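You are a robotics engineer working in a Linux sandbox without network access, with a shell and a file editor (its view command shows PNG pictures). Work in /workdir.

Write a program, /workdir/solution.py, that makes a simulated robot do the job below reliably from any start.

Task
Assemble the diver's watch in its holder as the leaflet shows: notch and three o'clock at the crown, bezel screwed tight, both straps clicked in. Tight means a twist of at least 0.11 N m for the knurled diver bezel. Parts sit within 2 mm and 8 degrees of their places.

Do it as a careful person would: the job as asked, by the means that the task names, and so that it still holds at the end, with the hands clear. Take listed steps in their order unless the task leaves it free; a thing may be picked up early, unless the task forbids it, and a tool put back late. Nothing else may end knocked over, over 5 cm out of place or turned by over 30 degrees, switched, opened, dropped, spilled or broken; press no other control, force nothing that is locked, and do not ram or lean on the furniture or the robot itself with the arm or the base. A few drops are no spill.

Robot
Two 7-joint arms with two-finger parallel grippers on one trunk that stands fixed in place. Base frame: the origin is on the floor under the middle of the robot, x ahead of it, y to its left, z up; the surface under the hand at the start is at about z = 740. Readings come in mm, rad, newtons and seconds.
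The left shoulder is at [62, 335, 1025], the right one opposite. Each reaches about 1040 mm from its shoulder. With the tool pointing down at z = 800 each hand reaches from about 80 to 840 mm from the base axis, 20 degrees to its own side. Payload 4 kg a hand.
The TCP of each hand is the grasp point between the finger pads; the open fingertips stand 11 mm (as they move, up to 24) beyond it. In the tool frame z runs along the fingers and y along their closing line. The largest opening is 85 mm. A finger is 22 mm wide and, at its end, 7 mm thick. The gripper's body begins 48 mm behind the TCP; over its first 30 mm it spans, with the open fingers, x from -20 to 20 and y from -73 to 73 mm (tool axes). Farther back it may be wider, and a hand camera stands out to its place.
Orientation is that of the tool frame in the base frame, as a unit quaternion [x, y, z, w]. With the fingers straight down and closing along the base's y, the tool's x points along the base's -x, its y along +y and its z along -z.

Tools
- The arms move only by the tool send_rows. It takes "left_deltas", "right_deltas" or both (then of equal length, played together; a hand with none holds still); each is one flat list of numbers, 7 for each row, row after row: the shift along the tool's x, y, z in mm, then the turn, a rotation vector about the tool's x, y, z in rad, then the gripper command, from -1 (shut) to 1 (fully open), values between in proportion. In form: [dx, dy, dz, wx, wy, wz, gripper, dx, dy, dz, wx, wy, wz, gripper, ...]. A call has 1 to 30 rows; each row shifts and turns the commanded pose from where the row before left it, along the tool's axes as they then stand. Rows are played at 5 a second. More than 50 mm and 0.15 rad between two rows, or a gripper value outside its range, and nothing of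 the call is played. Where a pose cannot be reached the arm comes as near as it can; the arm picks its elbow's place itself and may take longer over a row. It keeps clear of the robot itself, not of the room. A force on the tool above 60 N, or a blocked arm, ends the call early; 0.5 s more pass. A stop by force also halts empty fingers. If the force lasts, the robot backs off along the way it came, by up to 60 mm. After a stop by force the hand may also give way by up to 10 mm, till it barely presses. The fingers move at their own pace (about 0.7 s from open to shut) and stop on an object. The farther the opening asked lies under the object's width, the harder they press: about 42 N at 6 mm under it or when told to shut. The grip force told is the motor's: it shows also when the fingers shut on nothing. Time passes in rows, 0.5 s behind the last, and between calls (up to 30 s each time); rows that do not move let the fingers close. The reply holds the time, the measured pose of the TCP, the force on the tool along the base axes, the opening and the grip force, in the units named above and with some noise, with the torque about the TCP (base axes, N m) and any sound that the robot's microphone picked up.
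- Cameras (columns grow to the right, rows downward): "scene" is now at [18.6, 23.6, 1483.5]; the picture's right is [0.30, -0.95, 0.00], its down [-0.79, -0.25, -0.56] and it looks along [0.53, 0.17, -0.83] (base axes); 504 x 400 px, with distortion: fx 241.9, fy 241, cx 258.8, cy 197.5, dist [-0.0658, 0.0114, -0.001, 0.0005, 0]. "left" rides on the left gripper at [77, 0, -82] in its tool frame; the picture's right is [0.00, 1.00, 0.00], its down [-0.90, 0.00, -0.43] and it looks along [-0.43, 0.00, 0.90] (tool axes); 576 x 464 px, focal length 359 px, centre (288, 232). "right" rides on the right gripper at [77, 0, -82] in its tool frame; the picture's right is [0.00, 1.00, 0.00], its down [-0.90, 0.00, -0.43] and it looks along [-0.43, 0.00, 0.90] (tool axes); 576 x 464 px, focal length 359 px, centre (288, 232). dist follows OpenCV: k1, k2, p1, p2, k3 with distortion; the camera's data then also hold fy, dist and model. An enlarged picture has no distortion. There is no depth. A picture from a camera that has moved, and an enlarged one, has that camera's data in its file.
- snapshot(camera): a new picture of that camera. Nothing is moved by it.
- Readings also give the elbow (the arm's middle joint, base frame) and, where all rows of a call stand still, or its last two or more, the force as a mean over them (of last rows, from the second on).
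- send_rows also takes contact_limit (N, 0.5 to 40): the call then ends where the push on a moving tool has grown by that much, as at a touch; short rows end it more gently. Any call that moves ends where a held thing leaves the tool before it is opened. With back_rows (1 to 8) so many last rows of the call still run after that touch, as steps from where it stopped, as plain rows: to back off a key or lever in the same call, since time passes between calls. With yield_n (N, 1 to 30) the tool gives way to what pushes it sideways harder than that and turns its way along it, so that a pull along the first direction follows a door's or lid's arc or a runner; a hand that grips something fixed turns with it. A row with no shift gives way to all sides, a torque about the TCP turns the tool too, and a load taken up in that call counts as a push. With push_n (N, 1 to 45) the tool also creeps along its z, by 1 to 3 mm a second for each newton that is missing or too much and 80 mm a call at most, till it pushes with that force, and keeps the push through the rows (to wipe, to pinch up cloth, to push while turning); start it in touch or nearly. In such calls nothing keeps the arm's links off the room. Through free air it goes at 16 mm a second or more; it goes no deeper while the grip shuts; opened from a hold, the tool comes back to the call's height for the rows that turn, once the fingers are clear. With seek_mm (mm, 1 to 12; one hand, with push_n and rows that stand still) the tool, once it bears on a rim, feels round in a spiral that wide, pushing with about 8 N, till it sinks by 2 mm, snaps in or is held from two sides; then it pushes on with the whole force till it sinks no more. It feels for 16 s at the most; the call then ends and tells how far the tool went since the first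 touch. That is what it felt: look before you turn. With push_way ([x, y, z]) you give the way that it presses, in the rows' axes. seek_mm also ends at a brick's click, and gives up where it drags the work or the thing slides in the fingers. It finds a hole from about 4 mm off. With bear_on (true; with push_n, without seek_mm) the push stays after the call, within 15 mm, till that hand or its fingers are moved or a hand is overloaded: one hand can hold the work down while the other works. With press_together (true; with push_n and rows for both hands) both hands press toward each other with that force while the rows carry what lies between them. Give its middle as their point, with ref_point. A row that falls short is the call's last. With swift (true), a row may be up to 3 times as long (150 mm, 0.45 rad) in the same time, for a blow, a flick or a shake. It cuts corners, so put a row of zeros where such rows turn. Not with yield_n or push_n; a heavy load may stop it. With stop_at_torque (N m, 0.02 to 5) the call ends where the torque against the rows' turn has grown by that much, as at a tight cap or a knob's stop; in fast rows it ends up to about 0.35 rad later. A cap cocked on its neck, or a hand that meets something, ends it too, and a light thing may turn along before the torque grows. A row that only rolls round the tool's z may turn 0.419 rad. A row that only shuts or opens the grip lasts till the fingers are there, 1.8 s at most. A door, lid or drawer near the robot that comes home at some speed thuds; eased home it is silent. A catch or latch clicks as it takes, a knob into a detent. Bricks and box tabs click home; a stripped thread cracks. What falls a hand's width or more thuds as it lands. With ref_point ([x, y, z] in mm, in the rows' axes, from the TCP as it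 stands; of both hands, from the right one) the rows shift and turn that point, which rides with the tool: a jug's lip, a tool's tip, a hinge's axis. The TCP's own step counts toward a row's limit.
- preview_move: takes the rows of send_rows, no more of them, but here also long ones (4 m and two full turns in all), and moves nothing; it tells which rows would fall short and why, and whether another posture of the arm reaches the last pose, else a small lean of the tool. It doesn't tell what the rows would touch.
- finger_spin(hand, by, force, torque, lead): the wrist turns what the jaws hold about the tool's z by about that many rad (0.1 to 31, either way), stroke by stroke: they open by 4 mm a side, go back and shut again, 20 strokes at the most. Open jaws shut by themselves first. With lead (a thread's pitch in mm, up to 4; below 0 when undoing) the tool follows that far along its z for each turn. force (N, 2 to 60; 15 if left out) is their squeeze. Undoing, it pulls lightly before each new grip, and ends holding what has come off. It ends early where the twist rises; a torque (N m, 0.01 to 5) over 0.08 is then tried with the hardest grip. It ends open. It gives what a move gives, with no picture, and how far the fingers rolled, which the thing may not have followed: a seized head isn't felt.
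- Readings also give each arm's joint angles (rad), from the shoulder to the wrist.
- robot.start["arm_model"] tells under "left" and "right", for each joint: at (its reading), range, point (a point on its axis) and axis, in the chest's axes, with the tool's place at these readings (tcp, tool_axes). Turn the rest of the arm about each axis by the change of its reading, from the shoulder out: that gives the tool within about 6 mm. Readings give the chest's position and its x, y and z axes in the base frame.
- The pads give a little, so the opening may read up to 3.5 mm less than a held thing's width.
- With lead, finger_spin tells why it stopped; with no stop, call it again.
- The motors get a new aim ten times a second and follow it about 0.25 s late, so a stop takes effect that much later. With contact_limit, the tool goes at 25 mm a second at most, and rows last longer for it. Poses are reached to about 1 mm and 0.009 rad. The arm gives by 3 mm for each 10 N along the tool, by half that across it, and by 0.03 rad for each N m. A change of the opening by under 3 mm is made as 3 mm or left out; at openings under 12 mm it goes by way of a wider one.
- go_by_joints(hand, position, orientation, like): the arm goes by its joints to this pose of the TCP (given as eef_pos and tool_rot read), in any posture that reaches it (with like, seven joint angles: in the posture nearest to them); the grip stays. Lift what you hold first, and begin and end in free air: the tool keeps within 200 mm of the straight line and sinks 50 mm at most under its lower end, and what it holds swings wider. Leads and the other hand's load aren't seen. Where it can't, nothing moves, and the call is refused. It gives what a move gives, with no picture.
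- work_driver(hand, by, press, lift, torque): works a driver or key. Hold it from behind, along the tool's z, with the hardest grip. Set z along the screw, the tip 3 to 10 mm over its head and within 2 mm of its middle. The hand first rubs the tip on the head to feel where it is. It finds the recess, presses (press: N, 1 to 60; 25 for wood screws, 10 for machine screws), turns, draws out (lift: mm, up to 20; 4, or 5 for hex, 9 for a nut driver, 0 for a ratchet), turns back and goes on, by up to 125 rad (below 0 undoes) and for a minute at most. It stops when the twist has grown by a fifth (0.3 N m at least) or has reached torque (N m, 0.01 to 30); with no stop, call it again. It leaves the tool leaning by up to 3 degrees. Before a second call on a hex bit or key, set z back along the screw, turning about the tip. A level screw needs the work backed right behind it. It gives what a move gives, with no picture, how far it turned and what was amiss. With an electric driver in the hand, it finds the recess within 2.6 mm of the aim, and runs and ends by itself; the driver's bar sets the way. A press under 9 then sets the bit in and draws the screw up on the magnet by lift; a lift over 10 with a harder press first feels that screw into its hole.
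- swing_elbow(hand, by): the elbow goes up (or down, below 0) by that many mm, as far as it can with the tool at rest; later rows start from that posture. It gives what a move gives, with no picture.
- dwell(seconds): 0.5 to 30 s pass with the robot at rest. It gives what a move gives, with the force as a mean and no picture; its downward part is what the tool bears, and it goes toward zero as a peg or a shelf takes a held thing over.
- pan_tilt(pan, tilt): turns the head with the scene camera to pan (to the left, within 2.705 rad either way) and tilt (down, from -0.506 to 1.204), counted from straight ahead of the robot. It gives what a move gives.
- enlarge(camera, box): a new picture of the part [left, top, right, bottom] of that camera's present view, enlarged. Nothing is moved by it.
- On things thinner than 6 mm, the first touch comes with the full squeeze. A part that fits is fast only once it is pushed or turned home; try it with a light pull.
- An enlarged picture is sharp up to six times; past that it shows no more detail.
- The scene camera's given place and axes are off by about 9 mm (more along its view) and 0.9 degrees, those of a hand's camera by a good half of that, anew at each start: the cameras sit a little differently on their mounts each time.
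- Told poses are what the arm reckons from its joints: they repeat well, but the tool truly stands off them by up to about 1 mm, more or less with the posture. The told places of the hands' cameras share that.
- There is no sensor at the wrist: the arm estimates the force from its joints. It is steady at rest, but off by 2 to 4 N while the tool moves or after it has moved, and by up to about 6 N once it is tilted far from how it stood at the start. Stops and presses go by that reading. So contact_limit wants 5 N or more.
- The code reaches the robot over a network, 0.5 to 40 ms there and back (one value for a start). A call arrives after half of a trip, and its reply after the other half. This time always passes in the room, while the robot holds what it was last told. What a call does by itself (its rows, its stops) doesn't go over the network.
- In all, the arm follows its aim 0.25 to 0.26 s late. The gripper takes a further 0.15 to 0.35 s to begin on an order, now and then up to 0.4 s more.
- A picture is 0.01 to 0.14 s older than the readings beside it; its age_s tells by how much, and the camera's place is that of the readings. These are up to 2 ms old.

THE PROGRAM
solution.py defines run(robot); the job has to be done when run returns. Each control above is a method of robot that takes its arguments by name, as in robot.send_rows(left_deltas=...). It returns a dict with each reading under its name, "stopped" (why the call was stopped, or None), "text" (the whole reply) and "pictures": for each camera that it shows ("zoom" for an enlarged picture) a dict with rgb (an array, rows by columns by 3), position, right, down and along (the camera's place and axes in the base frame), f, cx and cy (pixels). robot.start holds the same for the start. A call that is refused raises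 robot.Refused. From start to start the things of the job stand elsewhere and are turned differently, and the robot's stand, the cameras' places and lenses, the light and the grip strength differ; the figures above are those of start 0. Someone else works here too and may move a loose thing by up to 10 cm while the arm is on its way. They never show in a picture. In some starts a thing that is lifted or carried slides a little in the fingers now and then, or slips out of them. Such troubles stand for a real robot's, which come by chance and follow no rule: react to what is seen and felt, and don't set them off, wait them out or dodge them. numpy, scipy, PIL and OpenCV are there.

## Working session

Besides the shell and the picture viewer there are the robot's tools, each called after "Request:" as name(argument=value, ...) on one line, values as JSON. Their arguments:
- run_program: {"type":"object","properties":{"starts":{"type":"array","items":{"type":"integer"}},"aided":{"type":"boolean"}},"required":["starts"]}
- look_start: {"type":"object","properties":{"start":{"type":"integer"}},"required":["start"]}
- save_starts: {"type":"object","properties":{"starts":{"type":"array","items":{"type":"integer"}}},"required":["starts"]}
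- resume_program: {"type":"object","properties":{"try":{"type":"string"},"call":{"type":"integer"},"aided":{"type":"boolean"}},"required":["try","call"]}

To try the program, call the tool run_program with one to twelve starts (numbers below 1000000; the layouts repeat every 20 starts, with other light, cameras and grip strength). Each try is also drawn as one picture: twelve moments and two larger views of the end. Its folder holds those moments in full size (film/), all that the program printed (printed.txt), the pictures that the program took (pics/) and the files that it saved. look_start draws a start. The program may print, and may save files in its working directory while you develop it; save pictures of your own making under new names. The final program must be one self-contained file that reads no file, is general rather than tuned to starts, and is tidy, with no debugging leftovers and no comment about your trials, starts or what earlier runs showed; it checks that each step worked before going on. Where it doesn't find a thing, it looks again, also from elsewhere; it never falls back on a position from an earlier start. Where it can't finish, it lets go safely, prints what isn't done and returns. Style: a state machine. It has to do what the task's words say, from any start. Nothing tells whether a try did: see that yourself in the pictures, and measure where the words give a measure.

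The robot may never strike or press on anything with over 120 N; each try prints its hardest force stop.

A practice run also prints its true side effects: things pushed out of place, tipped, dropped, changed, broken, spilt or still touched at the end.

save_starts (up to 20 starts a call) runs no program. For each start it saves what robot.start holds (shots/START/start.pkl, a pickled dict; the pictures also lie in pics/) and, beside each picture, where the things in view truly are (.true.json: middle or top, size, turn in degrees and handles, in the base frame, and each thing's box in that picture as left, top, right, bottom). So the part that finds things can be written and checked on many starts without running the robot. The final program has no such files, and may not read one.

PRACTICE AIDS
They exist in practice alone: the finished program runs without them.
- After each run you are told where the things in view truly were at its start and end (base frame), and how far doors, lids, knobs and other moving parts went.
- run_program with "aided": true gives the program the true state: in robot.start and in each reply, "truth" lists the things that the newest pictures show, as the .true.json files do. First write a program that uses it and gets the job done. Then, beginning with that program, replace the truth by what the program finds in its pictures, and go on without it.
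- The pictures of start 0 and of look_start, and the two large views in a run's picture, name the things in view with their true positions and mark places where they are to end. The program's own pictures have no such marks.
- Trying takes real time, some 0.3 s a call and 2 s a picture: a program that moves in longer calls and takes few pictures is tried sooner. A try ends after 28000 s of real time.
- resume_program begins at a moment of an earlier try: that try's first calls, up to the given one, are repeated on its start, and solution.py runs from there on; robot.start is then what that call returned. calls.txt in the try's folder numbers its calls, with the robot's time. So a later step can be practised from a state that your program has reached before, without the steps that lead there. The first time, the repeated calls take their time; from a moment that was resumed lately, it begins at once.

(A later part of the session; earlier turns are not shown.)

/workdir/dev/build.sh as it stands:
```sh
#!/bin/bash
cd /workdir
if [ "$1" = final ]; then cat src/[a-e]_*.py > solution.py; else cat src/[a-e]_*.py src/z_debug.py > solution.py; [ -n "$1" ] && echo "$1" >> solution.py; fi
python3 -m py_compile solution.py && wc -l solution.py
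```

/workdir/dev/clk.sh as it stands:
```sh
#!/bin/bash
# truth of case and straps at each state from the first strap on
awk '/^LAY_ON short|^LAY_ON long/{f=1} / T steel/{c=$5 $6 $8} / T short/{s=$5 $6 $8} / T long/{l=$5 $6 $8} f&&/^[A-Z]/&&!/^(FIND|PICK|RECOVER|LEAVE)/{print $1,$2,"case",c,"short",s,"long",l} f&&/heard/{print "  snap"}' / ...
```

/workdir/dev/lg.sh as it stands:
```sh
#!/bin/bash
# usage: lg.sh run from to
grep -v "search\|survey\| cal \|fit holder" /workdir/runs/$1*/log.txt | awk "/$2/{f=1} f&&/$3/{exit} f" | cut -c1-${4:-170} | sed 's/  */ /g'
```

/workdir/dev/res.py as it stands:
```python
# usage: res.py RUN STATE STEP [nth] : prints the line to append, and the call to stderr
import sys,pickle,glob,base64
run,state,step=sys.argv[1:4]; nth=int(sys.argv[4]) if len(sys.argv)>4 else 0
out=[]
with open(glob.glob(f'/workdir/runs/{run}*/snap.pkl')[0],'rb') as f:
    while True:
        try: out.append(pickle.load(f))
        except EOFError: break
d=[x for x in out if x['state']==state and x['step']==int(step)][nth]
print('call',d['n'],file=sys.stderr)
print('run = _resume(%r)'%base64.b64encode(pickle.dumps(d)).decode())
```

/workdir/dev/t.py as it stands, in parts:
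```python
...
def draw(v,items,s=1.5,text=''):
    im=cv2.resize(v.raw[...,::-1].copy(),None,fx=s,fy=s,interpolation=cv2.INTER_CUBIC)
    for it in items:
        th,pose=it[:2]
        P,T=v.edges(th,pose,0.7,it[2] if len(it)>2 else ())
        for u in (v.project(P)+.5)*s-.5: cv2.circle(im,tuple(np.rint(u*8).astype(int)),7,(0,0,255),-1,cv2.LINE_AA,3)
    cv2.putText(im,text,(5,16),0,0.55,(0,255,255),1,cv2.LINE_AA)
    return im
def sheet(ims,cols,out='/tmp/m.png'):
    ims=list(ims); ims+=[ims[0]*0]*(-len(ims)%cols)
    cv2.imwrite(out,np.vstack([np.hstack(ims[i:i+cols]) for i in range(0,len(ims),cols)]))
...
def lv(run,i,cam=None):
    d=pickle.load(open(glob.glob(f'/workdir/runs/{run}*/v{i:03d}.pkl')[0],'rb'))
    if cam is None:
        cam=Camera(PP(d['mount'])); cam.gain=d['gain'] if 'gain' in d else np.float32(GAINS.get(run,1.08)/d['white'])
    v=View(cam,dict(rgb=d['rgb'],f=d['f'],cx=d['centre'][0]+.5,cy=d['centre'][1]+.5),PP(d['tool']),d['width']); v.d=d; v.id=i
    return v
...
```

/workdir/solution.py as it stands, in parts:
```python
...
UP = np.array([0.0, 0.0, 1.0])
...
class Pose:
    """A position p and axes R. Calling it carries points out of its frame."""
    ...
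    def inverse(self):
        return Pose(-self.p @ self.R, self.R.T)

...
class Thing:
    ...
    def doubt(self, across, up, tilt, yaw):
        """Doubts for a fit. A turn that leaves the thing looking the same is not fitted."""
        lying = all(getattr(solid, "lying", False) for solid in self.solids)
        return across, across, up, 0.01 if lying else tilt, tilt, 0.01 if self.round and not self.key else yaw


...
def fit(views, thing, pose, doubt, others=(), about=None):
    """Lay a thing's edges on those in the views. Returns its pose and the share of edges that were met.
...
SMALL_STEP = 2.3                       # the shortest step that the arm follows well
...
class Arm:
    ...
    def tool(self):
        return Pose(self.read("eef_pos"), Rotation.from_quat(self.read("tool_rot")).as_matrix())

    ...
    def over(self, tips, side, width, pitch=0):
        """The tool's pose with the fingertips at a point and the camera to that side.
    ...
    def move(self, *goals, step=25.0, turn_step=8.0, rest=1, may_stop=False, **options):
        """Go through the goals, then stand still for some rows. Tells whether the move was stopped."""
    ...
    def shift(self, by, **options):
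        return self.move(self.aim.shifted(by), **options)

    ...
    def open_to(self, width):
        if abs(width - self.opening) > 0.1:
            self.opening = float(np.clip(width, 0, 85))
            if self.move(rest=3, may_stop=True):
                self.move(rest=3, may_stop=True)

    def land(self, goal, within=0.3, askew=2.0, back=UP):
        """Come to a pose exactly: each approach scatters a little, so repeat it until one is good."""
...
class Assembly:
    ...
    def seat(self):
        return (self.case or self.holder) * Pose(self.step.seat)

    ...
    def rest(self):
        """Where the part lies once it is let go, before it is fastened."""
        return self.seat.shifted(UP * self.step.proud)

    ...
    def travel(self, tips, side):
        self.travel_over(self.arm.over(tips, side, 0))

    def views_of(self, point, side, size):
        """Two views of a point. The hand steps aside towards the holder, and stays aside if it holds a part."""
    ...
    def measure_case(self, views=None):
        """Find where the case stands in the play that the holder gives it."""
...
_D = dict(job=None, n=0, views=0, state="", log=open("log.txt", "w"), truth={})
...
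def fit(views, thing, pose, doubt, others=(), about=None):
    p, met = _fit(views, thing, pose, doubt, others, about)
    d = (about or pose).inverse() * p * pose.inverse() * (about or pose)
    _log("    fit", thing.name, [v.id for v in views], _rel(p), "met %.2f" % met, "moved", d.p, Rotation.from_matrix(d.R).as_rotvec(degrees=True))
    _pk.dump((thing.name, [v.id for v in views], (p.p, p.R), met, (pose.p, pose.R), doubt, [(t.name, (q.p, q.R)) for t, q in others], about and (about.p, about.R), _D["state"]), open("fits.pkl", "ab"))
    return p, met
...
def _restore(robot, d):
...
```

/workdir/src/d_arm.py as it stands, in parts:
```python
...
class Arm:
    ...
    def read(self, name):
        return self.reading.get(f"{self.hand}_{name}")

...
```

```bash
cd /workdir; cp -r src /tmp/src_046; for r in 046_start9 046_start76; do dev/clk.sh $r; done; dev/lg.sh 046_start76 "^CLICK short" "^NEXT" 150 | grep -v " T "
```

```text
LAY_ON short case [419,155,-90 short [408,56,-81 long [416,-15,-81
CHECK short case [419,155,-90 short [488,155,-90 long [416,-15,-81
SQUARE short case [419,155,-90 short [488,155,-90 long [416,-15,-81
CLICK short case [419,155,-90 short [488,155,-90 long [416,-15,-81
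  snap
NEXT short case [419,155,-91 short [488,156,-89 long [416,-15,-81
SQUARE long case [419,155,-91 short [488,156,-89 long [416,-15,-81
LAY_ON long case [421,155,-90 short [490,157,-88 long [416,-15,-81
CHECK long case [421,155,-90 short [490,156,-88 long [340,155,-90
SQUARE long case [421,155,-90 short [490,156,-88 long [340,155,-90
CLICK long case [421,155,-90 short [490,156,-88 long [340,155,-90
  snap
NEXT long case [421,155,-90 short [490,157,-88 long [340,155,-90
SQUARE call case [421,155,-90 short [490,157,-88 long [340,155,-90
NUDGE call case [420,155,-90 short [489,156,-88 long [339,154,-90
REVIEW call case [420,156,-90 short [489,158,-88 long [339,156,-90
LAY_ON short case [519,255,-90 short [493,131,-75 long [509,61,-75
CHECK short case [519,255,-89 short [588,256,-90 long [509,61,-75
SQUARE short case [519,255,-89 short [588,256,-90 long [509,61,-75
CLICK short case [519,255,-89 short [588,256,-90 long [509,61,-75
  snap
NEXT short case [519,255,-90 short [588,256,-89 long [509,61,-75
SQUARE long case [519,255,-90 short [588,256,-89 long [509,61,-75
LAY_ON long case [521,255,-90 short [590,255,-90 long [509,60,-75
  snap
LAY_ON long case [521,255,-90 short [590,255,-90 long [494,100,-78
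CHECK long case [521,255,-90 short [590,256,-89 long [440,255,-90
SQUARE long case [521,255,-90 short [590,256,-89 long [440,255,-90
CLICK long case [521,255,-90 short [590,256,-89 long [440,255,-90
  snap
NEXT long case [521,255,-89 short [590,256,-89 long [440,254,-90
SQUARE call case [521,255,-89 short [590,256,-89 long [440,254,-90
NUDGE call case [520,255,-90 short [589,255,-89 long [438,255,-90
REVIEW call case [520,256,-90 short [589,257,-89 long [439,256,-90
CLICK short strap call 455 t 604 cpu 55 w 84.7/0.2 
 . 456 tips [-0.79 16.61 34.21] b 45.3 F [1. 0.2 0.3] Mz -0.04 w 84.7 0.0
 . 457 tips [-0.55 33.74 34.11] b 90.3 F [-0. -0.1 0.1] Mz 0.05 w 84.7 0.1
 . 458 tips [-0.42 33.6 20.9 ] b 90.2 F [ 0.04 -0.12 0.12] Mz 0.06 w 0.0 27.8
 . 459 tips [-1.02 33.55 9.5 ] b 90.2 F [-0.5 0.4 0.4] Mz 0.03 w 0.0 27.6
 . 460 tips [-0.12 34.2 9.8 ] b 90.2 F [-1.1 0.4 0.8] Mz -0.04 w 0.0 28.6
 . 461 tips [-0.82 34.65 9.6 ] b 90.8 F [-0.8 0.3 1. ] Mz -0.04 w 0.0 28.3
 . 462 tips [-0.97 33.45 9.1 ] b 90.3 F [-0.5 0. 1.9] Mz -0.15 w 0.0 24.9
 . 463 tips [ 0.08 33.7 9.4 ] b 90.3 F [-1. -0.6 0.8] Mz -0.12 w 0.0 28.4
 . 464 tips [-0.97 34.4 9.7 ] b 90.3 F [-0.9 0.3 1.7] Mz -0.04 w 0.0 28.4
 . 465 tips [-0.82 34. 9.5 ] b 90.3 F [-0.8 0.3 1.7] Mz 0.03 w 0.0 28.6
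 land 7 [-0.06 0.17 -0. ] yaw -0.04 F [0.3 0.8 1.7]
 . 466 tips [-0.77 34.15 9.7 ] b 90.3 F [-0.82 0.3 1.72] Mz 0.03 w 0.0 28.0
 . 467 tips [-1.02 33.19 8.6 ] b 90.3 F [-1.34 3.81 2.79] Mz -0.2 w 0.0 25.1
 . 468 tips [-0.37 33.49 7.4 ] b 90.3 F [-0.92 3.95 4.28] Mz -0.13 w 0.0 24.8
 . 469 tips [-0.32 33.49 7.3 ] b 90.2 F [-0.67 3.92 8.91] Mz -0.15 w 0.0 24.6
 . 470 tips [-0.32 33.59 7.1 ] b 90.2 F [-1.08 3.04 12.52] Mz -0.14 w 0.0 25.0
 . 471 tips [-0.37 33.48 7.21] b 90.3 F [-0.44 7.28 14.36] Mz -0.16 w 0.0 24.7
 . 472 tips [-0.37 33.58 7.11] b 90.3 F [-0.53 6.82 17.72] Mz -0.15 w 0.0 24.5
 . 473 tips [-0.32 33.63 6.91] b 90.3 F [-1.28 6.71 22.22] Mz -0.16 w 0.0 25.0
 . 474 tips [-0.22 33.56 6.91] b 90.3 F [-0.4 9.94 24.79] Mz -0.08 w 0.0 24.8
 ! 475 send_rows ['heard: snap']
 . 475 tips [-0.37 33.41 6.31] b 90.3 F [-1.3 10.23 26.61] Mz -0.12 w 0.0 25.1
 . 476 tips [-0.57 33.35 6.2 ] b 90.3 F [-0.5 0.3 2.4] Mz -0.2 w 0.0 25.1
```

```bash
cd /workdir; cat > /tmp/x.py <<'E'

def run(robot):
    j=_restore(robot,_D["snap"]); arm=j.arm; step=j.step
    def measure():
        views = j.views_of((j.seat.p + j.holder.p) / 2 + UP * 6, j.holder.yaw, 70 + math.hypot(*step.seat[:2]))
        j.measure_case(views)
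        p,met=fit(views,step.thing,j.rest,step.thing.doubt(1,.6,1.5,2),j.watch)
        off=j.rest.inverse()*p; c=j.holder.inverse()*j.case
        return np.array([off.p[0],off.yaw,c.p[0],c.yaw])
    def press(gain):
        side, outwards = j.case.yaw + 90, j.outwards
        above, slant = j.case.p + outwards * 35.2 + UP * 9.5, 0.45
        j.travel(above, side); arm.open_to(0); arm.land(arm.over(above, side, 0)); arm.move(rest=2)
        idle, push, t0 = arm.force, np.zeros(3), arm.tips; ac=j.case.R[:,0]; tr=[]
        for _ in range(18):
            if "snap" in arm.heard or push[2] > 15: break
            inwards = np.clip((max(5, slant * (push[2] + 4)) - push @ outwards) / 1.5, -2, 3)
            arm.shift(-UP * SMALL_STEP - outwards * inwards - gain*ac*((arm.tips-t0)@ac), rest=2)
            push = arm.force - idle; tr.append((arm.tips-t0)@ac)
        arm.move(Pose(arm.tool.p + outwards, arm.aim.R), step=4)
        return np.array(tr)
    m=measure(); print(m)
    for i in range(12):
        g=(0,1.5)[i%2]; tr=press(g); m2=measure(); print(g,tr,"->",m2,"d",m2-m,arm.heard); m=m2
        if "snap" in arm.heard: break
E
dev/build.sh "$(python3 dev/res.py 046_start76 CLICK 7)"; cat /tmp/x.py >> solution.py
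```

```text
1765 solution.pycall 455
```

Request:
resume_program(try="046_start76", call=455)

```text
start 76: the program crashed; ended at 615 s after 8 calls; force stops 0; side effects: pw bezel is still touched; picture: runs/047_start76/film.png
truly, at the start (base frame, mm): steel diver case middle [575.0, 335.0, 765.0], turned -97.0 degrees; notched casing ring middle [547.0, 413.0, 761.0], turned -97.0 degrees; blue dial movement middle [483.0, 346.0, 763.0], turned -97.0 degrees; stemmed diver crown middle [624.0, 171.0, 763.0], turned -75.0 degrees; orange dial ring middle [438.0, 427.0, 760.0], turned -97.0 degrees; thick diver crystal middle [394.0, 358.0, 761.0], turned -97.0 degrees; knurled diver bezel middle [644.0, 97.0, 763.0], turned -75.0 degrees; short diver strap middle [492.0, 131.0, 762.0], turned -75.0 degrees; long diver strap middle [509.0, 61.0, 761.0], turned -75.0 degrees; clock battery middle [407.0, -127.0, 761.0], turned -90.0 degrees; case parts board middle [493.0, 382.0, 750.0], turned -97.0 degrees; strap parts board middle [543.0, 107.0, 752.0], turned -75.0 degrees; rubber shaft washer middle [407.0, -205.0, 760.0], turned -90.0 degrees; washer board middle [407.0, -215.0, 750.0], turned -90.0 degrees; brass shaft washer middle [407.0, -260.0, 760.0], turned -90.0 degrees; blue dial pan middle [570.0, -230.0, 760.0], turned -90.0 degrees
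truly, at the end (base frame, mm): steel diver case middle [519.0, 255.0, 771.0], turned -89.0 degrees; notched casing ring middle [519.0, 255.0, 770.0], turned -91.0 degrees; blue dial movement middle [519.0, 255.0, 771.0], turned -89.0 degrees; stemmed diver crown middle [519.0, 235.0, 770.0], turned -88.0 degrees; orange dial ring middle [519.0, 255.0, 774.0], turned -90.0 degrees; thick diver crystal middle [520.0, 255.0, 777.0], turned -91.0 degrees; knurled diver bezel middle [519.0, 255.0, 776.0], turned -122.0 degrees; short diver strap middle [588.0, 256.0, 769.0], turned -90.0 degrees; long diver strap middle [509.0, 61.0, 761.0], turned -75.0 degrees; case parts board middle [493.0, 382.0, 750.0], turned -97.0 degrees; strap parts board middle [543.0, 107.0, 752.0], turned -75.0 degrees; leaflet middle [827.0, 330.0, 873.0], turned -90.0 degrees; knurled shaft nut middle [407.0, -315.0, 762.0], turned -90.0 degrees; brass shaft washer middle [407.0, -260.0, 760.0], turned -90.0 degrees; rubber shaft washer middle [407.0, -205.0, 760.0], turned -90.0 degrees; washer board middle [407.0, -215.0, 750.0], turned -90.0 degrees
[-0.26 -0.37 -0.12  0.41]
Traceback (most recent call last):
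  File "solution.py", line 1789, in run
    g=(0,1.5)[i%2]; tr=press(g); m2=measure(); print(g,tr,"->",m2,"d",m2-m,arm.heard); m=m2
                       ~~~~~^^^
  File "solution.py", line 1778, in press
    j.travel(above, side); arm.open_to(0); arm.land(arm.over(above, side, 0)); arm.move(rest=2)
                                           ~~~~~~~~^^^^^^^^^^^^^^^^^^^^^^^^^^
  File "solution.py", line 1694, in _dland
    try: _land(self, goal, *a, **k)
         ~~~~~^^^^^^^^^^^^^^^^^^^^^
  File "solution.py", line 887, in land
    raise Trouble("something is in the way of the hand")
<run_path>.Trouble: something is in the way of the hand
```

```bash
cd /workdir; grep -v " T " runs/047*/log.txt | cut -c1-170 | tail -20
```

```text
      elbow [314.0, 338.1, 1360.0] [513.  300.4 809.2] [-0.01, 0.649, -0.103, 1.805, 0.094, 0.689, 1.426]
    fit case [1, 2] [-0.12 -1.01  0.  ] yaw 0.4 tilt 0.0 met 0.44 moved [ 0.3   0.12 -0.  ] [-0.   -0.    0.04]
    fit case [1, 2] [-0.26 -1.26 -0.35] yaw 0.9 tilt 1.0 met 0.48 moved [-0.14 -0.24 -0.36] [-1.01  0.04  0.45]
    fit short strap [1, 2] [-0.87 67.47  2.8 ] yaw 0.0 tilt 0.6 met 0.55 moved [-0.26 -0.01 -0.5 ] [-0.53  0.32 -0.37]
    land 1 [-0.43 -0.01  3.2 ] yaw 0.15 F [-0.5  0.5  7.4]
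```

```bash
cd /workdir; sed -i 's/outwards \* 35.2 + UP \* 9.5/outwards * 36 + UP * 10/' /tmp/x.py src/e_job.py
dev/build.sh "$(python3 dev/res.py 046_start76 CLICK 7)"; cat /tmp/x.py >> solution.py
```

```text
1765 solution.pycall 455
```

Request:
resume_program(try="046_start76", call=455)

```text
start 76: the program ran to its end; ended at 928 s after 248 calls; force stops 0; side effects: none; picture: runs/048_start76/film.png
truly, at the start (base frame, mm): steel diver case middle [575.0, 335.0, 765.0], turned -97.0 degrees; notched casing ring middle [547.0, 413.0, 761.0], turned -97.0 degrees; blue dial movement middle [483.0, 346.0, 763.0], turned -97.0 degrees; stemmed diver crown middle [624.0, 171.0, 763.0], turned -75.0 degrees; orange dial ring middle [438.0, 427.0, 760.0], turned -97.0 degrees; thick diver crystal middle [394.0, 358.0, 761.0], turned -97.0 degrees; knurled diver bezel middle [644.0, 97.0, 763.0], turned -75.0 degrees; short diver strap middle [492.0, 131.0, 762.0], turned -75.0 degrees; long diver strap middle [509.0, 61.0, 761.0], turned -75.0 degrees; clock battery middle [407.0, -127.0, 761.0], turned -90.0 degrees; case parts board middle [493.0, 382.0, 750.0], turned -97.0 degrees; strap parts board middle [543.0, 107.0, 752.0], turned -75.0 degrees; rubber shaft washer middle [407.0, -205.0, 760.0], turned -90.0 degrees; washer board middle [407.0, -215.0, 750.0], turned -90.0 degrees; brass shaft washer middle [407.0, -260.0, 760.0], turned -90.0 degrees; blue dial pan middle [570.0, -230.0, 760.0], turned -90.0 degrees
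truly, at the end (base frame, mm): steel diver case middle [519.0, 255.0, 770.0], turned -90.0 degrees; blue dial movement middle [519.0, 255.0, 769.0], turned -89.0 degrees; stemmed diver crown middle [519.0, 234.0, 768.0], turned -88.0 degrees; orange dial ring middle [519.0, 255.0, 773.0], turned -90.0 degrees; thick diver crystal middle [519.0, 255.0, 775.0], turned -91.0 degrees; knurled diver bezel middle [519.0, 255.0, 775.0], turned -122.0 degrees; short diver strap middle [588.0, 258.0, 769.0], turned -87.0 degrees; long diver strap middle [509.0, 61.0, 761.0], turned -75.0 degrees; case parts board middle [493.0, 382.0, 750.0], turned -97.0 degrees; strap parts board middle [543.0, 107.0, 752.0], turned -75.0 degrees; leaflet middle [827.0, 330.0, 873.0], turned -90.0 degrees; knurled shaft nut middle [407.0, -315.0, 762.0], turned -90.0 degrees; brass shaft washer middle [407.0, -260.0, 760.0], turned -90.0 degrees; rubber shaft washer middle [407.0, -205.0, 760.0], turned -90.0 degrees; washer board middle [407.0, -215.0, 750.0], turned -90.0 degrees; wooden clock case middle [579.0, -415.0, 751.0], turned -90.0 degrees
[ 0.04 -0.56 -0.19  0.56]
0 [-0.02  0.23  0.43  0.57  0.47  0.52] -> [ 0.23  0.13 -0.13  0.33] d [ 0.19  0.69  0.07 -0.22] 
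1.5 [-0.11  0.29  0.39  0.29  0.19  0.04] -> [-0.43  0.03 -0.08  0.54] d [-0.66 -0.1   0.04  0.21] 
0 [0.18 0.28 0.73 0.63 0.63 0.63] -> [-0.85  0.51 -0.2   0.75] d [-0.42  0.49 -0.12  0.21] 
1.5 [-0.42 -0.52 -0.17  0.03  0.03  0.13] -> [-1.02  0.64 -0.25 -0.05] d [-0.17  0.12 -0.04 -0.8 ] 
0 [-0.15  0.3   0.55  0.45  0.5   0.55] -> [-0.96  0.68 -0.23 -0.03] d [0.06 0.04 0.01 0.03] 
1.5 [-0.4  -0.2   0.3   0.3   0.15  0.35] -> [-1.84  1.64 -0.17 -0.3 ] d [-0.88  0.96  0.06 -0.28] 
0 [-0.29 -0.19  0.41  0.36  0.45  0.56] -> [-1.92  1.69 -0.27 -0.55] d [-0.08  0.05 -0.1  -0.25] 
1.5 [-0.59  0.52  0.56  0.46  0.26  0.26] -> [-1.44  1.36 -0.04  0.03] d [ 0.47 -0.33  0.23  0.58] 
0 [-0.2  -0.1  -0.    0.1   0.2   0.25] -> [-1.19  1.56 -0.25  0.03] d [ 0.25  0.2  -0.21  0.01] 
1.5 [ 0.15 -0.    0.1   0.1   0.1   0.15] -> [-1.7   2.11 -0.3   0.2 ] d [-0.5   0.56 -0.05  0.16] 
0 [-0.41 -0.01  0.09 -0.01 -0.01 -0.01 -0.16] -> [-2.09  2.66 -0.13  0.42] d [-0.39  0.55  0.17  0.22] 
1.5 [-0.21 -0.11  0.19  0.19  0.13  0.23] -> [-2.83  2.77 -0.09  0.3 ] d [-0.74  0.11  0.03 -0.11]
```

```bash
cd /workdir; dev/lg.sh 046_start58 "^PICK case" "^GIVE" 190 | grep -v "T \(notched\|blue\|stemmed\|orange\|thick\|knurled\|short\|long\)" | head -40; ls runs/046_start58 | head -80 | tr '\n' ' '
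```

```text
PICK case call 49 t 86 cpu 28 w 85.1/0.0 
 grip of 15 part [628.06 296.47 759.21] yaw -103.0 tilt 0.0 cost 0 side -13 tips [0. 0. 3.] pitch 0 grounded False proper True
 land 2 [-0.07 -0.25 0.33] yaw 0.02 F [-0.5 2.9 0.6]
 T steel diver case [628.0, 297.0, 765.0] -103.0 0 [759.0, 771.0]
SET_DOWN case call 56 t 97 cpu 28 w 46.2/19.3 
 T steel diver case [628.0, 296.0, 790.0] -103.0 0 [784.0, 796.0]
 ! 58 send_rows ['stopped in row 7 (left hand): the held thing left the tool; the commanded pose is now the measured one']
 T steel diver case [539.0, 253.0, 750.0] -104.0 13 [737.0, 764.0]
 TROUBLE Trouble('stopped in row 7 (left hand): the held thing left the tool; the commanded pose is now the measured one')
RECOVER case call 58 t 100 cpu 28 w 34.0/0.1 
 T steel diver case [539.0, 253.0, 750.0] -104.0 13 [738.0, 762.0]
FIND case call 60 t 103 cpu 28 w 54.0/0.1 holder [519.77 205.55 764.21] yaw -90.0 tilt 0.0
 fit case [23, 24] [-46.65 19.01 -19.3 ] yaw -46.5 tilt 11.9 met 0.29 moved [-0.02 0.41 0.57] [-2.53 3.22 0.03]
 fit case [23, 24] [-46.65 19.01 -19.3 ] yaw -46.1 tilt 11.9 met 0.29 moved [0.07 0.34 0.57] [-3.03 2.73 -2.39]
 fit case [23, 24] [-46.65 19.01 -19.29] yaw -50.0 tilt 11.9 met 0.30 moved [0.23 0.18 0.57] [-2.14 3.68 -0.55]
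 fit case [23, 24] [-46.66 19.01 -19.32] yaw -53.2 tilt 11.9 met 0.30 moved [0.14 0.25 0.55] [-1.77 4.18 -0.84]
PICK case call 81 t 158 cpu 96 w 85.1/0.0 
 grip of 2 part [538.77 252.22 744.9 ] yaw 36.8 tilt 11.9 cost 65 side 97 tips [-0.03 1.39 2.36] pitch 0 grounded False proper False
 T steel diver case [539.0, 253.0, 751.0] -104.0 13 [738.0, 764.0]
 land 1 [ 0.77 -0.16 3.89] yaw 0.11 F [0.1 3.1 6.3]
 TROUBLE Trouble('something is in the way of the hand')
RECOVER case call 88 t 173 cpu 96 w 55.5/1.0 
 T steel diver case [539.0, 253.0, 750.0] -104.0 13 [737.0, 763.0]
FIND case call 89 t 174 cpu 96 w 55.1/0.4 holder [519.77 205.55 764.21] yaw -90.0 tilt 0.0
 T steel diver case [539.0, 253.0, 750.0] -104.0 13 [738.0, 762.0]
 fit case [26, 27] [-46.94 18.97 -19.56] yaw -41.9 tilt 11.7 met 0.30 moved [1.62 1.28 1.15] [ 7.88 -8.69 -0.08]
 fit case [26, 27] [-46.95 18.98 -19.56] yaw -40.7 tilt 11.7 met 0.30 moved [1.67 1.19 1.15] [ 7.58 -8.93 -1.88]
 fit case [26, 27] [-46.93 18.98 -19.54] yaw -43.3 tilt 11.7 met 0.30 moved [1.36 1.22 0.02] [ 8.19 -8.42 1.47]
 fit case [26, 27] [-46.94 18.98 -19.49] yaw -46.6 tilt 11.8 met 0.30 moved [-0.26 -0.34 -0.41] [-2.99 2.92 -1.82]
PICK case call 99 t 217 cpu 160 w 85.1/0.1 
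 grip of 1 part [538.74 252.5 744.72] yaw 43.4 tilt 11.8 cost 188 side 104 tips [ 1.64 -5.43 1.78] pitch 0 grounded False proper False
 T steel diver case [539.0, 253.0, 750.0] -104.0 13 [737.0, 763.0]
 T steel diver case [539.0, 254.0, 751.0] -104.0 13 [738.0, 764.0]
 land 1 [0.96 0.62 4.24] yaw 0.09 F [-1.7 1.3 11.8]
 TROUBLE Trouble('something is in the way of the hand')
RECOVER case call 106 t 232 cpu 161 w 55.5/2.5 
FIND case call 107 t 233 cpu 161 w 55.5/1.9 holder [519.77 205.55 764.21] yaw -90.0 tilt 0.0
 T steel diver case [539.0, 254.0, 750.0] -104.0 13 [738.0, 762.0]
 fit case [29, 30] [-48.87 19.03 -14.91] yaw -49.2 tilt 4.2 met 0.16 moved [ 0.01 -0.31 -2.24] [-1.92 -3.72 0.35]
 fit case [29, 30] [-47.25 19.44 -19.7 ] yaw -49.5 tilt 11.4 met 0.29 moved [0.46 0.28 1.25] [-2.46 4.18 0.55]
calls.txt film film.png fits.pkl log.txt pics printed.txt snap.pkl solution.py v001.pkl v002.pkl v003.pkl v004.pkl v005.pkl v006.pkl v007.pkl v008.pkl v009.pkl v010.pkl v011.pkl v012.pkl v013.pkl v014.pkl v015.pkl v016.pkl v017.pkl v018.pkl v019.pkl v020.pkl v021.pkl v022.pkl v023.pkl v024.pkl v025.pkl v026.pkl v027.pkl v028.pkl v029.pkl v030.pkl v031.pkl v032.pkl v033.pkl v034.pkl v035.pkl v036.pkl v037.pkl v038.pkl v039.pkl v040.pkl v041.pkl v042.pkl v043.pkl v044.pkl v045.pkl v046.pkl 
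```

```bash
cd /workdir; cat > /tmp/a.py <<'E'
exec(open('/workdir/dev/t.py').read())
sheet([draw(lv('046_start58',i),[],1.2) for i in (23,24)]+[draw(lv('038_start0',i),[],1.2) for i in (int(x) for x in sys.argv[1:])],2)
E
grep -n "^FIND\|fit case" runs/038_start0/log.txt | cut -c1-110 | head -20; python3 /tmp/a.py 19 20
```

```text
1:FIND_HOLDER case  call 0 t 0 cpu 0 w 85.3/0.0 
46:FIND case  call 39 t 53 cpu 25 w 0.0/32.8 holder [520.17 154.97 764.01] yaw -89.9 tilt 0.0
47:    fit case [14, 15] [-82.56  89.79  -4.03] yaw -10.4 tilt 0.3 met 0.59 moved [0.1  0.16 0.23] [ 0.24 -0.0
48:    fit case [14, 15] [-82.65  89.61  -4.52] yaw -10.4 tilt 0.0 met 0.51 moved [-0.06 -0.19  0.  ] [-0.    
59:FIND case  call 62 t 99 cpu 27 w 54.1/0.1 holder [520.17 154.97 764.01] yaw -89.9 tilt 0.0
70:    fit case [23, 24] [-80.13  85.1   -4.45] yaw -8.8 tilt 0.3 met 0.40 moved [-0.63 -0.67 -1.06] [ 0.29 -0
71:    fit case [23, 24] [-80.13  85.1   -4.46] yaw -8.8 tilt 0.3 met 0.41 moved [-0.63 -0.67 -1.07] [ 0.28 -0
72:    fit case [23, 24] [-80.13  85.1   -4.46] yaw -8.8 tilt 0.3 met 0.41 moved [-0.66 -0.64 -1.07] [ 0.27 -0
73:    fit case [23, 24] [-80.14  85.09  -4.48] yaw -9.2 tilt 0.2 met 0.39 moved [-0.59 -0.72 -1.09] [ 0.23 -0
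74:    fit case [23, 24] [-80.12  85.1   -4.43] yaw -8.8 tilt 0.3 met 0.41 moved [-0.68 -0.6  -1.04] [ 0.31 -0
75:    fit case [23, 24] [-80.23  85.05  -4.73] yaw -8.7 tilt 0.0 met 0.40 moved [-0.09 -0.07  0.  ] [0.   0. 
83:    fit case [26] [ 0.08 -1.27 21.95] yaw -0.1 tilt 1.1 met 0.52 moved [-0.44 -0.07 -0.15] [ 0.16 -0.86 -0.
84:    fit case [26] [ 0.04 -0.9  22.41] yaw -0.0 tilt 0.6 met 0.54 moved [-0.09 -0.1  -0.61] [ 0.33 -0.35 -0.
92:    fit case [27, 28] [0.33 0.47 0.  ] yaw -0.4 tilt 0.0 met 0.43 moved [0.33 0.47 0.  ] [-0.    0.   -0.35
93:    fit case [27, 28] [0.57 0.69 0.83] yaw -0.2 tilt 0.2 met 0.58 moved [0.24 0.22 0.83] [ 0.04 -0.15  0.13
95:FIND casing ring  call 104 t 192 cpu 112 w 84.8/0.0 
110:FIND casing ring  call 119 t 213 cpu 113 w 46.0/0.0 
139:    fit case [40, 41] [0.09 0.42 0.  ] yaw -0.5 tilt 0.0 met 0.44 moved [-0.24 -0.05  0.  ] [ 0.    0.   -
140:    fit case [40, 41] [0.42 0.33 0.85] yaw -0.3 tilt 0.3 met 0.58 moved [ 0.33 -0.09  0.85] [-0.12 -0.33  
146:FIND movement  call 157 t 278 cpu 134 w 85.3/0.2 
```

View /tmp/m.png

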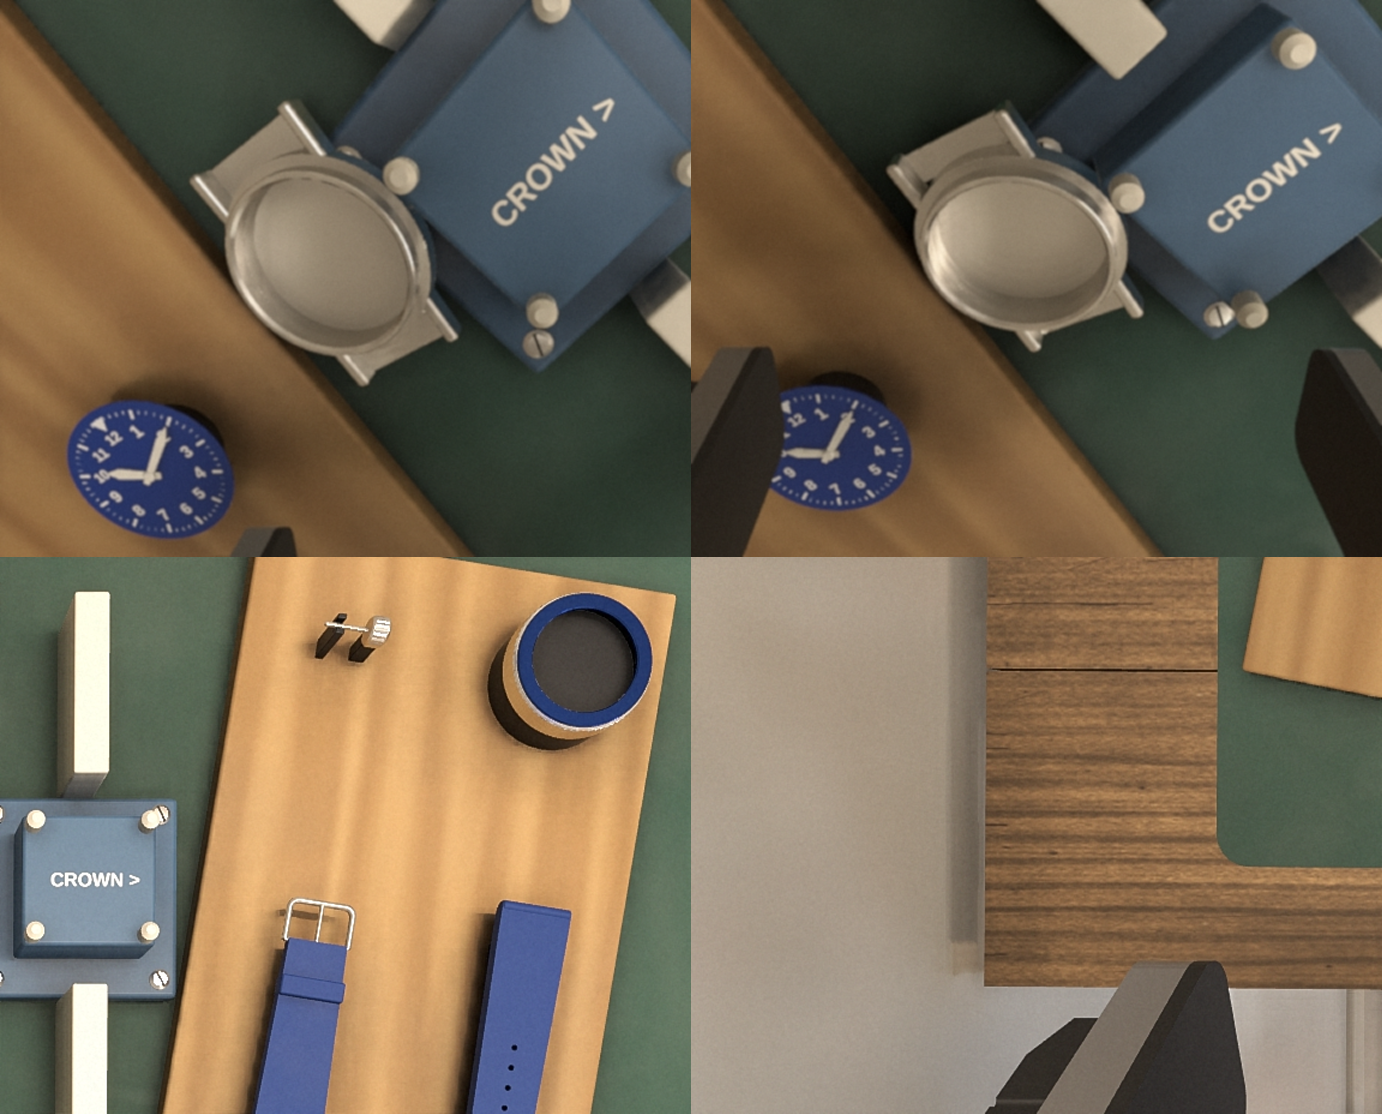

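```bash
cd /workdir; cat > /tmp/a.py <<'E'
exec(open('/workdir/dev/t.py').read())
sheet([draw(lv('038_start0',i),[],1.1) for i in (14,23,24,27)],2)
E
python3 /tmp/a.py; grep "T steel" runs/038_start0/log.txt | head -8 | cut -c1-100; echo; echo "slip outcomes:"; for f in runs/0[2-4]*/log.txt; do awk -v f=$f '/^(SET_DOWN|SLIDE_IN|LAY_ON|PICK)/{p=$2} /held thing left|slipped out/&&/TROUBLE/{s=1} / T /{t[$2" "$3" "$4]=$0} s&&/^(PICK|GIVE|CHECK)/{for(k in t) if(index(k,p)) print f, p, t[k]; s=0}' $f; done | sed 's/  */ /g; s/\.0//g; s/runs.//; s/.log.txt//' | cut -c1-120
```

```text
      T steel diver case [610.0, 238.0, 765.0] -101.0 0 [759.0, 770.0]
      T steel diver case [610.0, 238.0, 765.0] -101.0 0 [759.0, 771.0]
      T steel diver case [609.0, 238.0, 791.0] -101.0 0 [785.0, 796.0]
      T steel diver case [605.0, 235.0, 765.0] -99.0 0 [759.0, 770.0]
      T steel diver case [605.0, 235.0, 765.0] -99.0 0 [759.0, 771.0]
      T steel diver case [605.0, 236.0, 790.0] -99.0 0 [784.0, 796.0]
      T steel diver case [519.0, 155.0, 792.0] -91.0 0 [786.0, 798.0]
      T steel diver case [520.0, 155.0, 778.0] -91.0 1 [772.0, 784.0]

slip outcomes:
028_start0 movement T blue dial movement [519, 155, 770] -86 0 [766, 773]
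035_start10 casing T notched casing ring [611, 229, 742] -108 0 [740, 745]
035_start2 dial T orange dial ring [385, 474, 759] 81 90 [733, 785]
035_start2 dial T blue dial movement [520, 156, 770] -90 0 [766, 773]
035_start3 short T short diver strap [472, 54, 762] -102 0 [759, 764]
035_start3 long T long diver strap [457, -17, 761] -103 0 [759, 763]
035_start3 long T long diver strap [451, 36, 756] -88 29 [748, 764]
035_start4 long T long diver strap [520, -41, 761] -70 0 [759, 763]
035_start5 dial T orange dial ring [478, 359, 757] -88 21 [749, 764]
035_start5 dial T blue dial movement [520, 206, 770] -90 0 [766, 773]
035_start5 dial T orange dial ring [481, 361, 756] -92 20 [748, 765]
035_start5 dial T blue dial movement [520, 206, 770] -90 0 [766, 773]
035_start5 dial T orange dial ring [484, 362, 756] -92 20 [748, 765]
035_start5 dial T blue dial movement [520, 206, 770] -90 0 [766, 773]
035_start5 short T short diver strap [458, 44, 762] -90 0 [759, 764]
035_start8 dial T orange dial ring [572, 265, 750] -101 0 [749, 751]
035_start8 dial T blue dial movement [620, 156, 770] -90 0 [766, 773]
041_start16 long T long diver strap [438, 255, 769] -91 1 [766, 772]
041_start17 case T steel diver case [520, 155, 770] -91 0 [764, 775]
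041_start17 case T case parts board [505, 310, 750] -77 0 [740, 761]
041_start17 casing T notched casing ring [521, 155, 768] -91 0 [766, 771]
041_start19 casing T notched casing ring [470, 204, 768] -89 0 [766, 771]
041_start19 bezel T knurled diver bezel [525, 27, 761] -63 22 [746, 776]
046_start58 case T steel diver case [539, 253, 750] -104 13 [738, 762]
046_start58 case T case parts board [551, 351, 750] -103 0 [740, 761]
046_start73 short T short diver strap [480, 83, 758] -109 33 [749, 767]
046_start76 long T long diver strap [494, 100, 751] -78 0 [749, 753]
```

View /tmp/m.png

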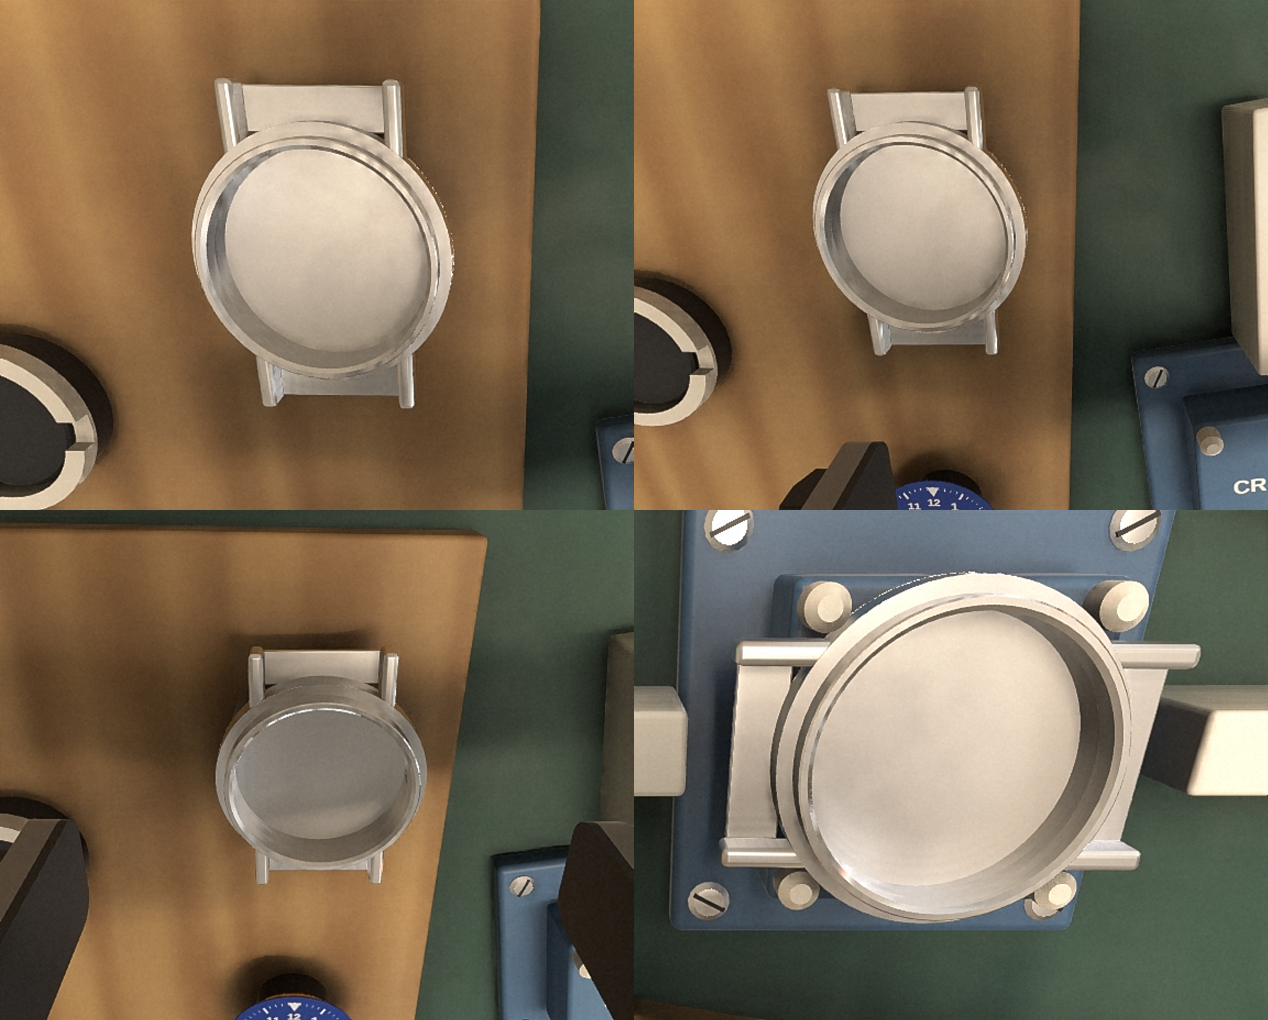

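```bash
cd /workdir; for r in 036* 037* 038* 039* 040*; do :; done; for f in runs/03[6-9]*/log.txt runs/040*/log.txt; do awk -v f=$f '/^(SET_DOWN|SLIDE_IN|LAY_ON|PICK)/{p=$2} /DROP/{s=1} / T /{if(!index($0,"board")) t[$2" "$3" "$4]=$0} s&&/^(PICK|GIVE|CHECK)/{for(k in t) if(index(k,p) && !(p=="dial" && index(k,"blue"))) print f, p, t[k]; s=0}' $f; done | sed 's/  */ /g; s/\.0//g; s/runs.//; s/.log.txt//' | cut -c1-120; awk '/ T /&&!/board/{n=NF; if($(n-2)>60) print FILENAME, $0}' runs/*/log.txt | sed 's/  */ /g' | awk '{k=$1 $3 $4; if(!(k in s)){s[k]=1; print}}' | cut -c1-140
```

```text
038_start0 case T steel diver case [605, 235, 765] -99 0 [759, 770]
038_start0 casing T notched casing ring [551, 232, 751] -95 0 [749, 754]
038_start0 movement T blue dial movement [515, 197, 748] -98 21 [737, 760]
038_start12 case T steel diver case [469, 216, 749] 120 176 [742, 756]
runs/035_start2/log.txt T orange dial ring [377.0, 335.0, 768.0] -90.0 90 [745.0, 791.0]
runs/038_start12/log.txt T steel diver case [469.0, 216.0, 749.0] 120.0 176 [741.0, 757.0]
```

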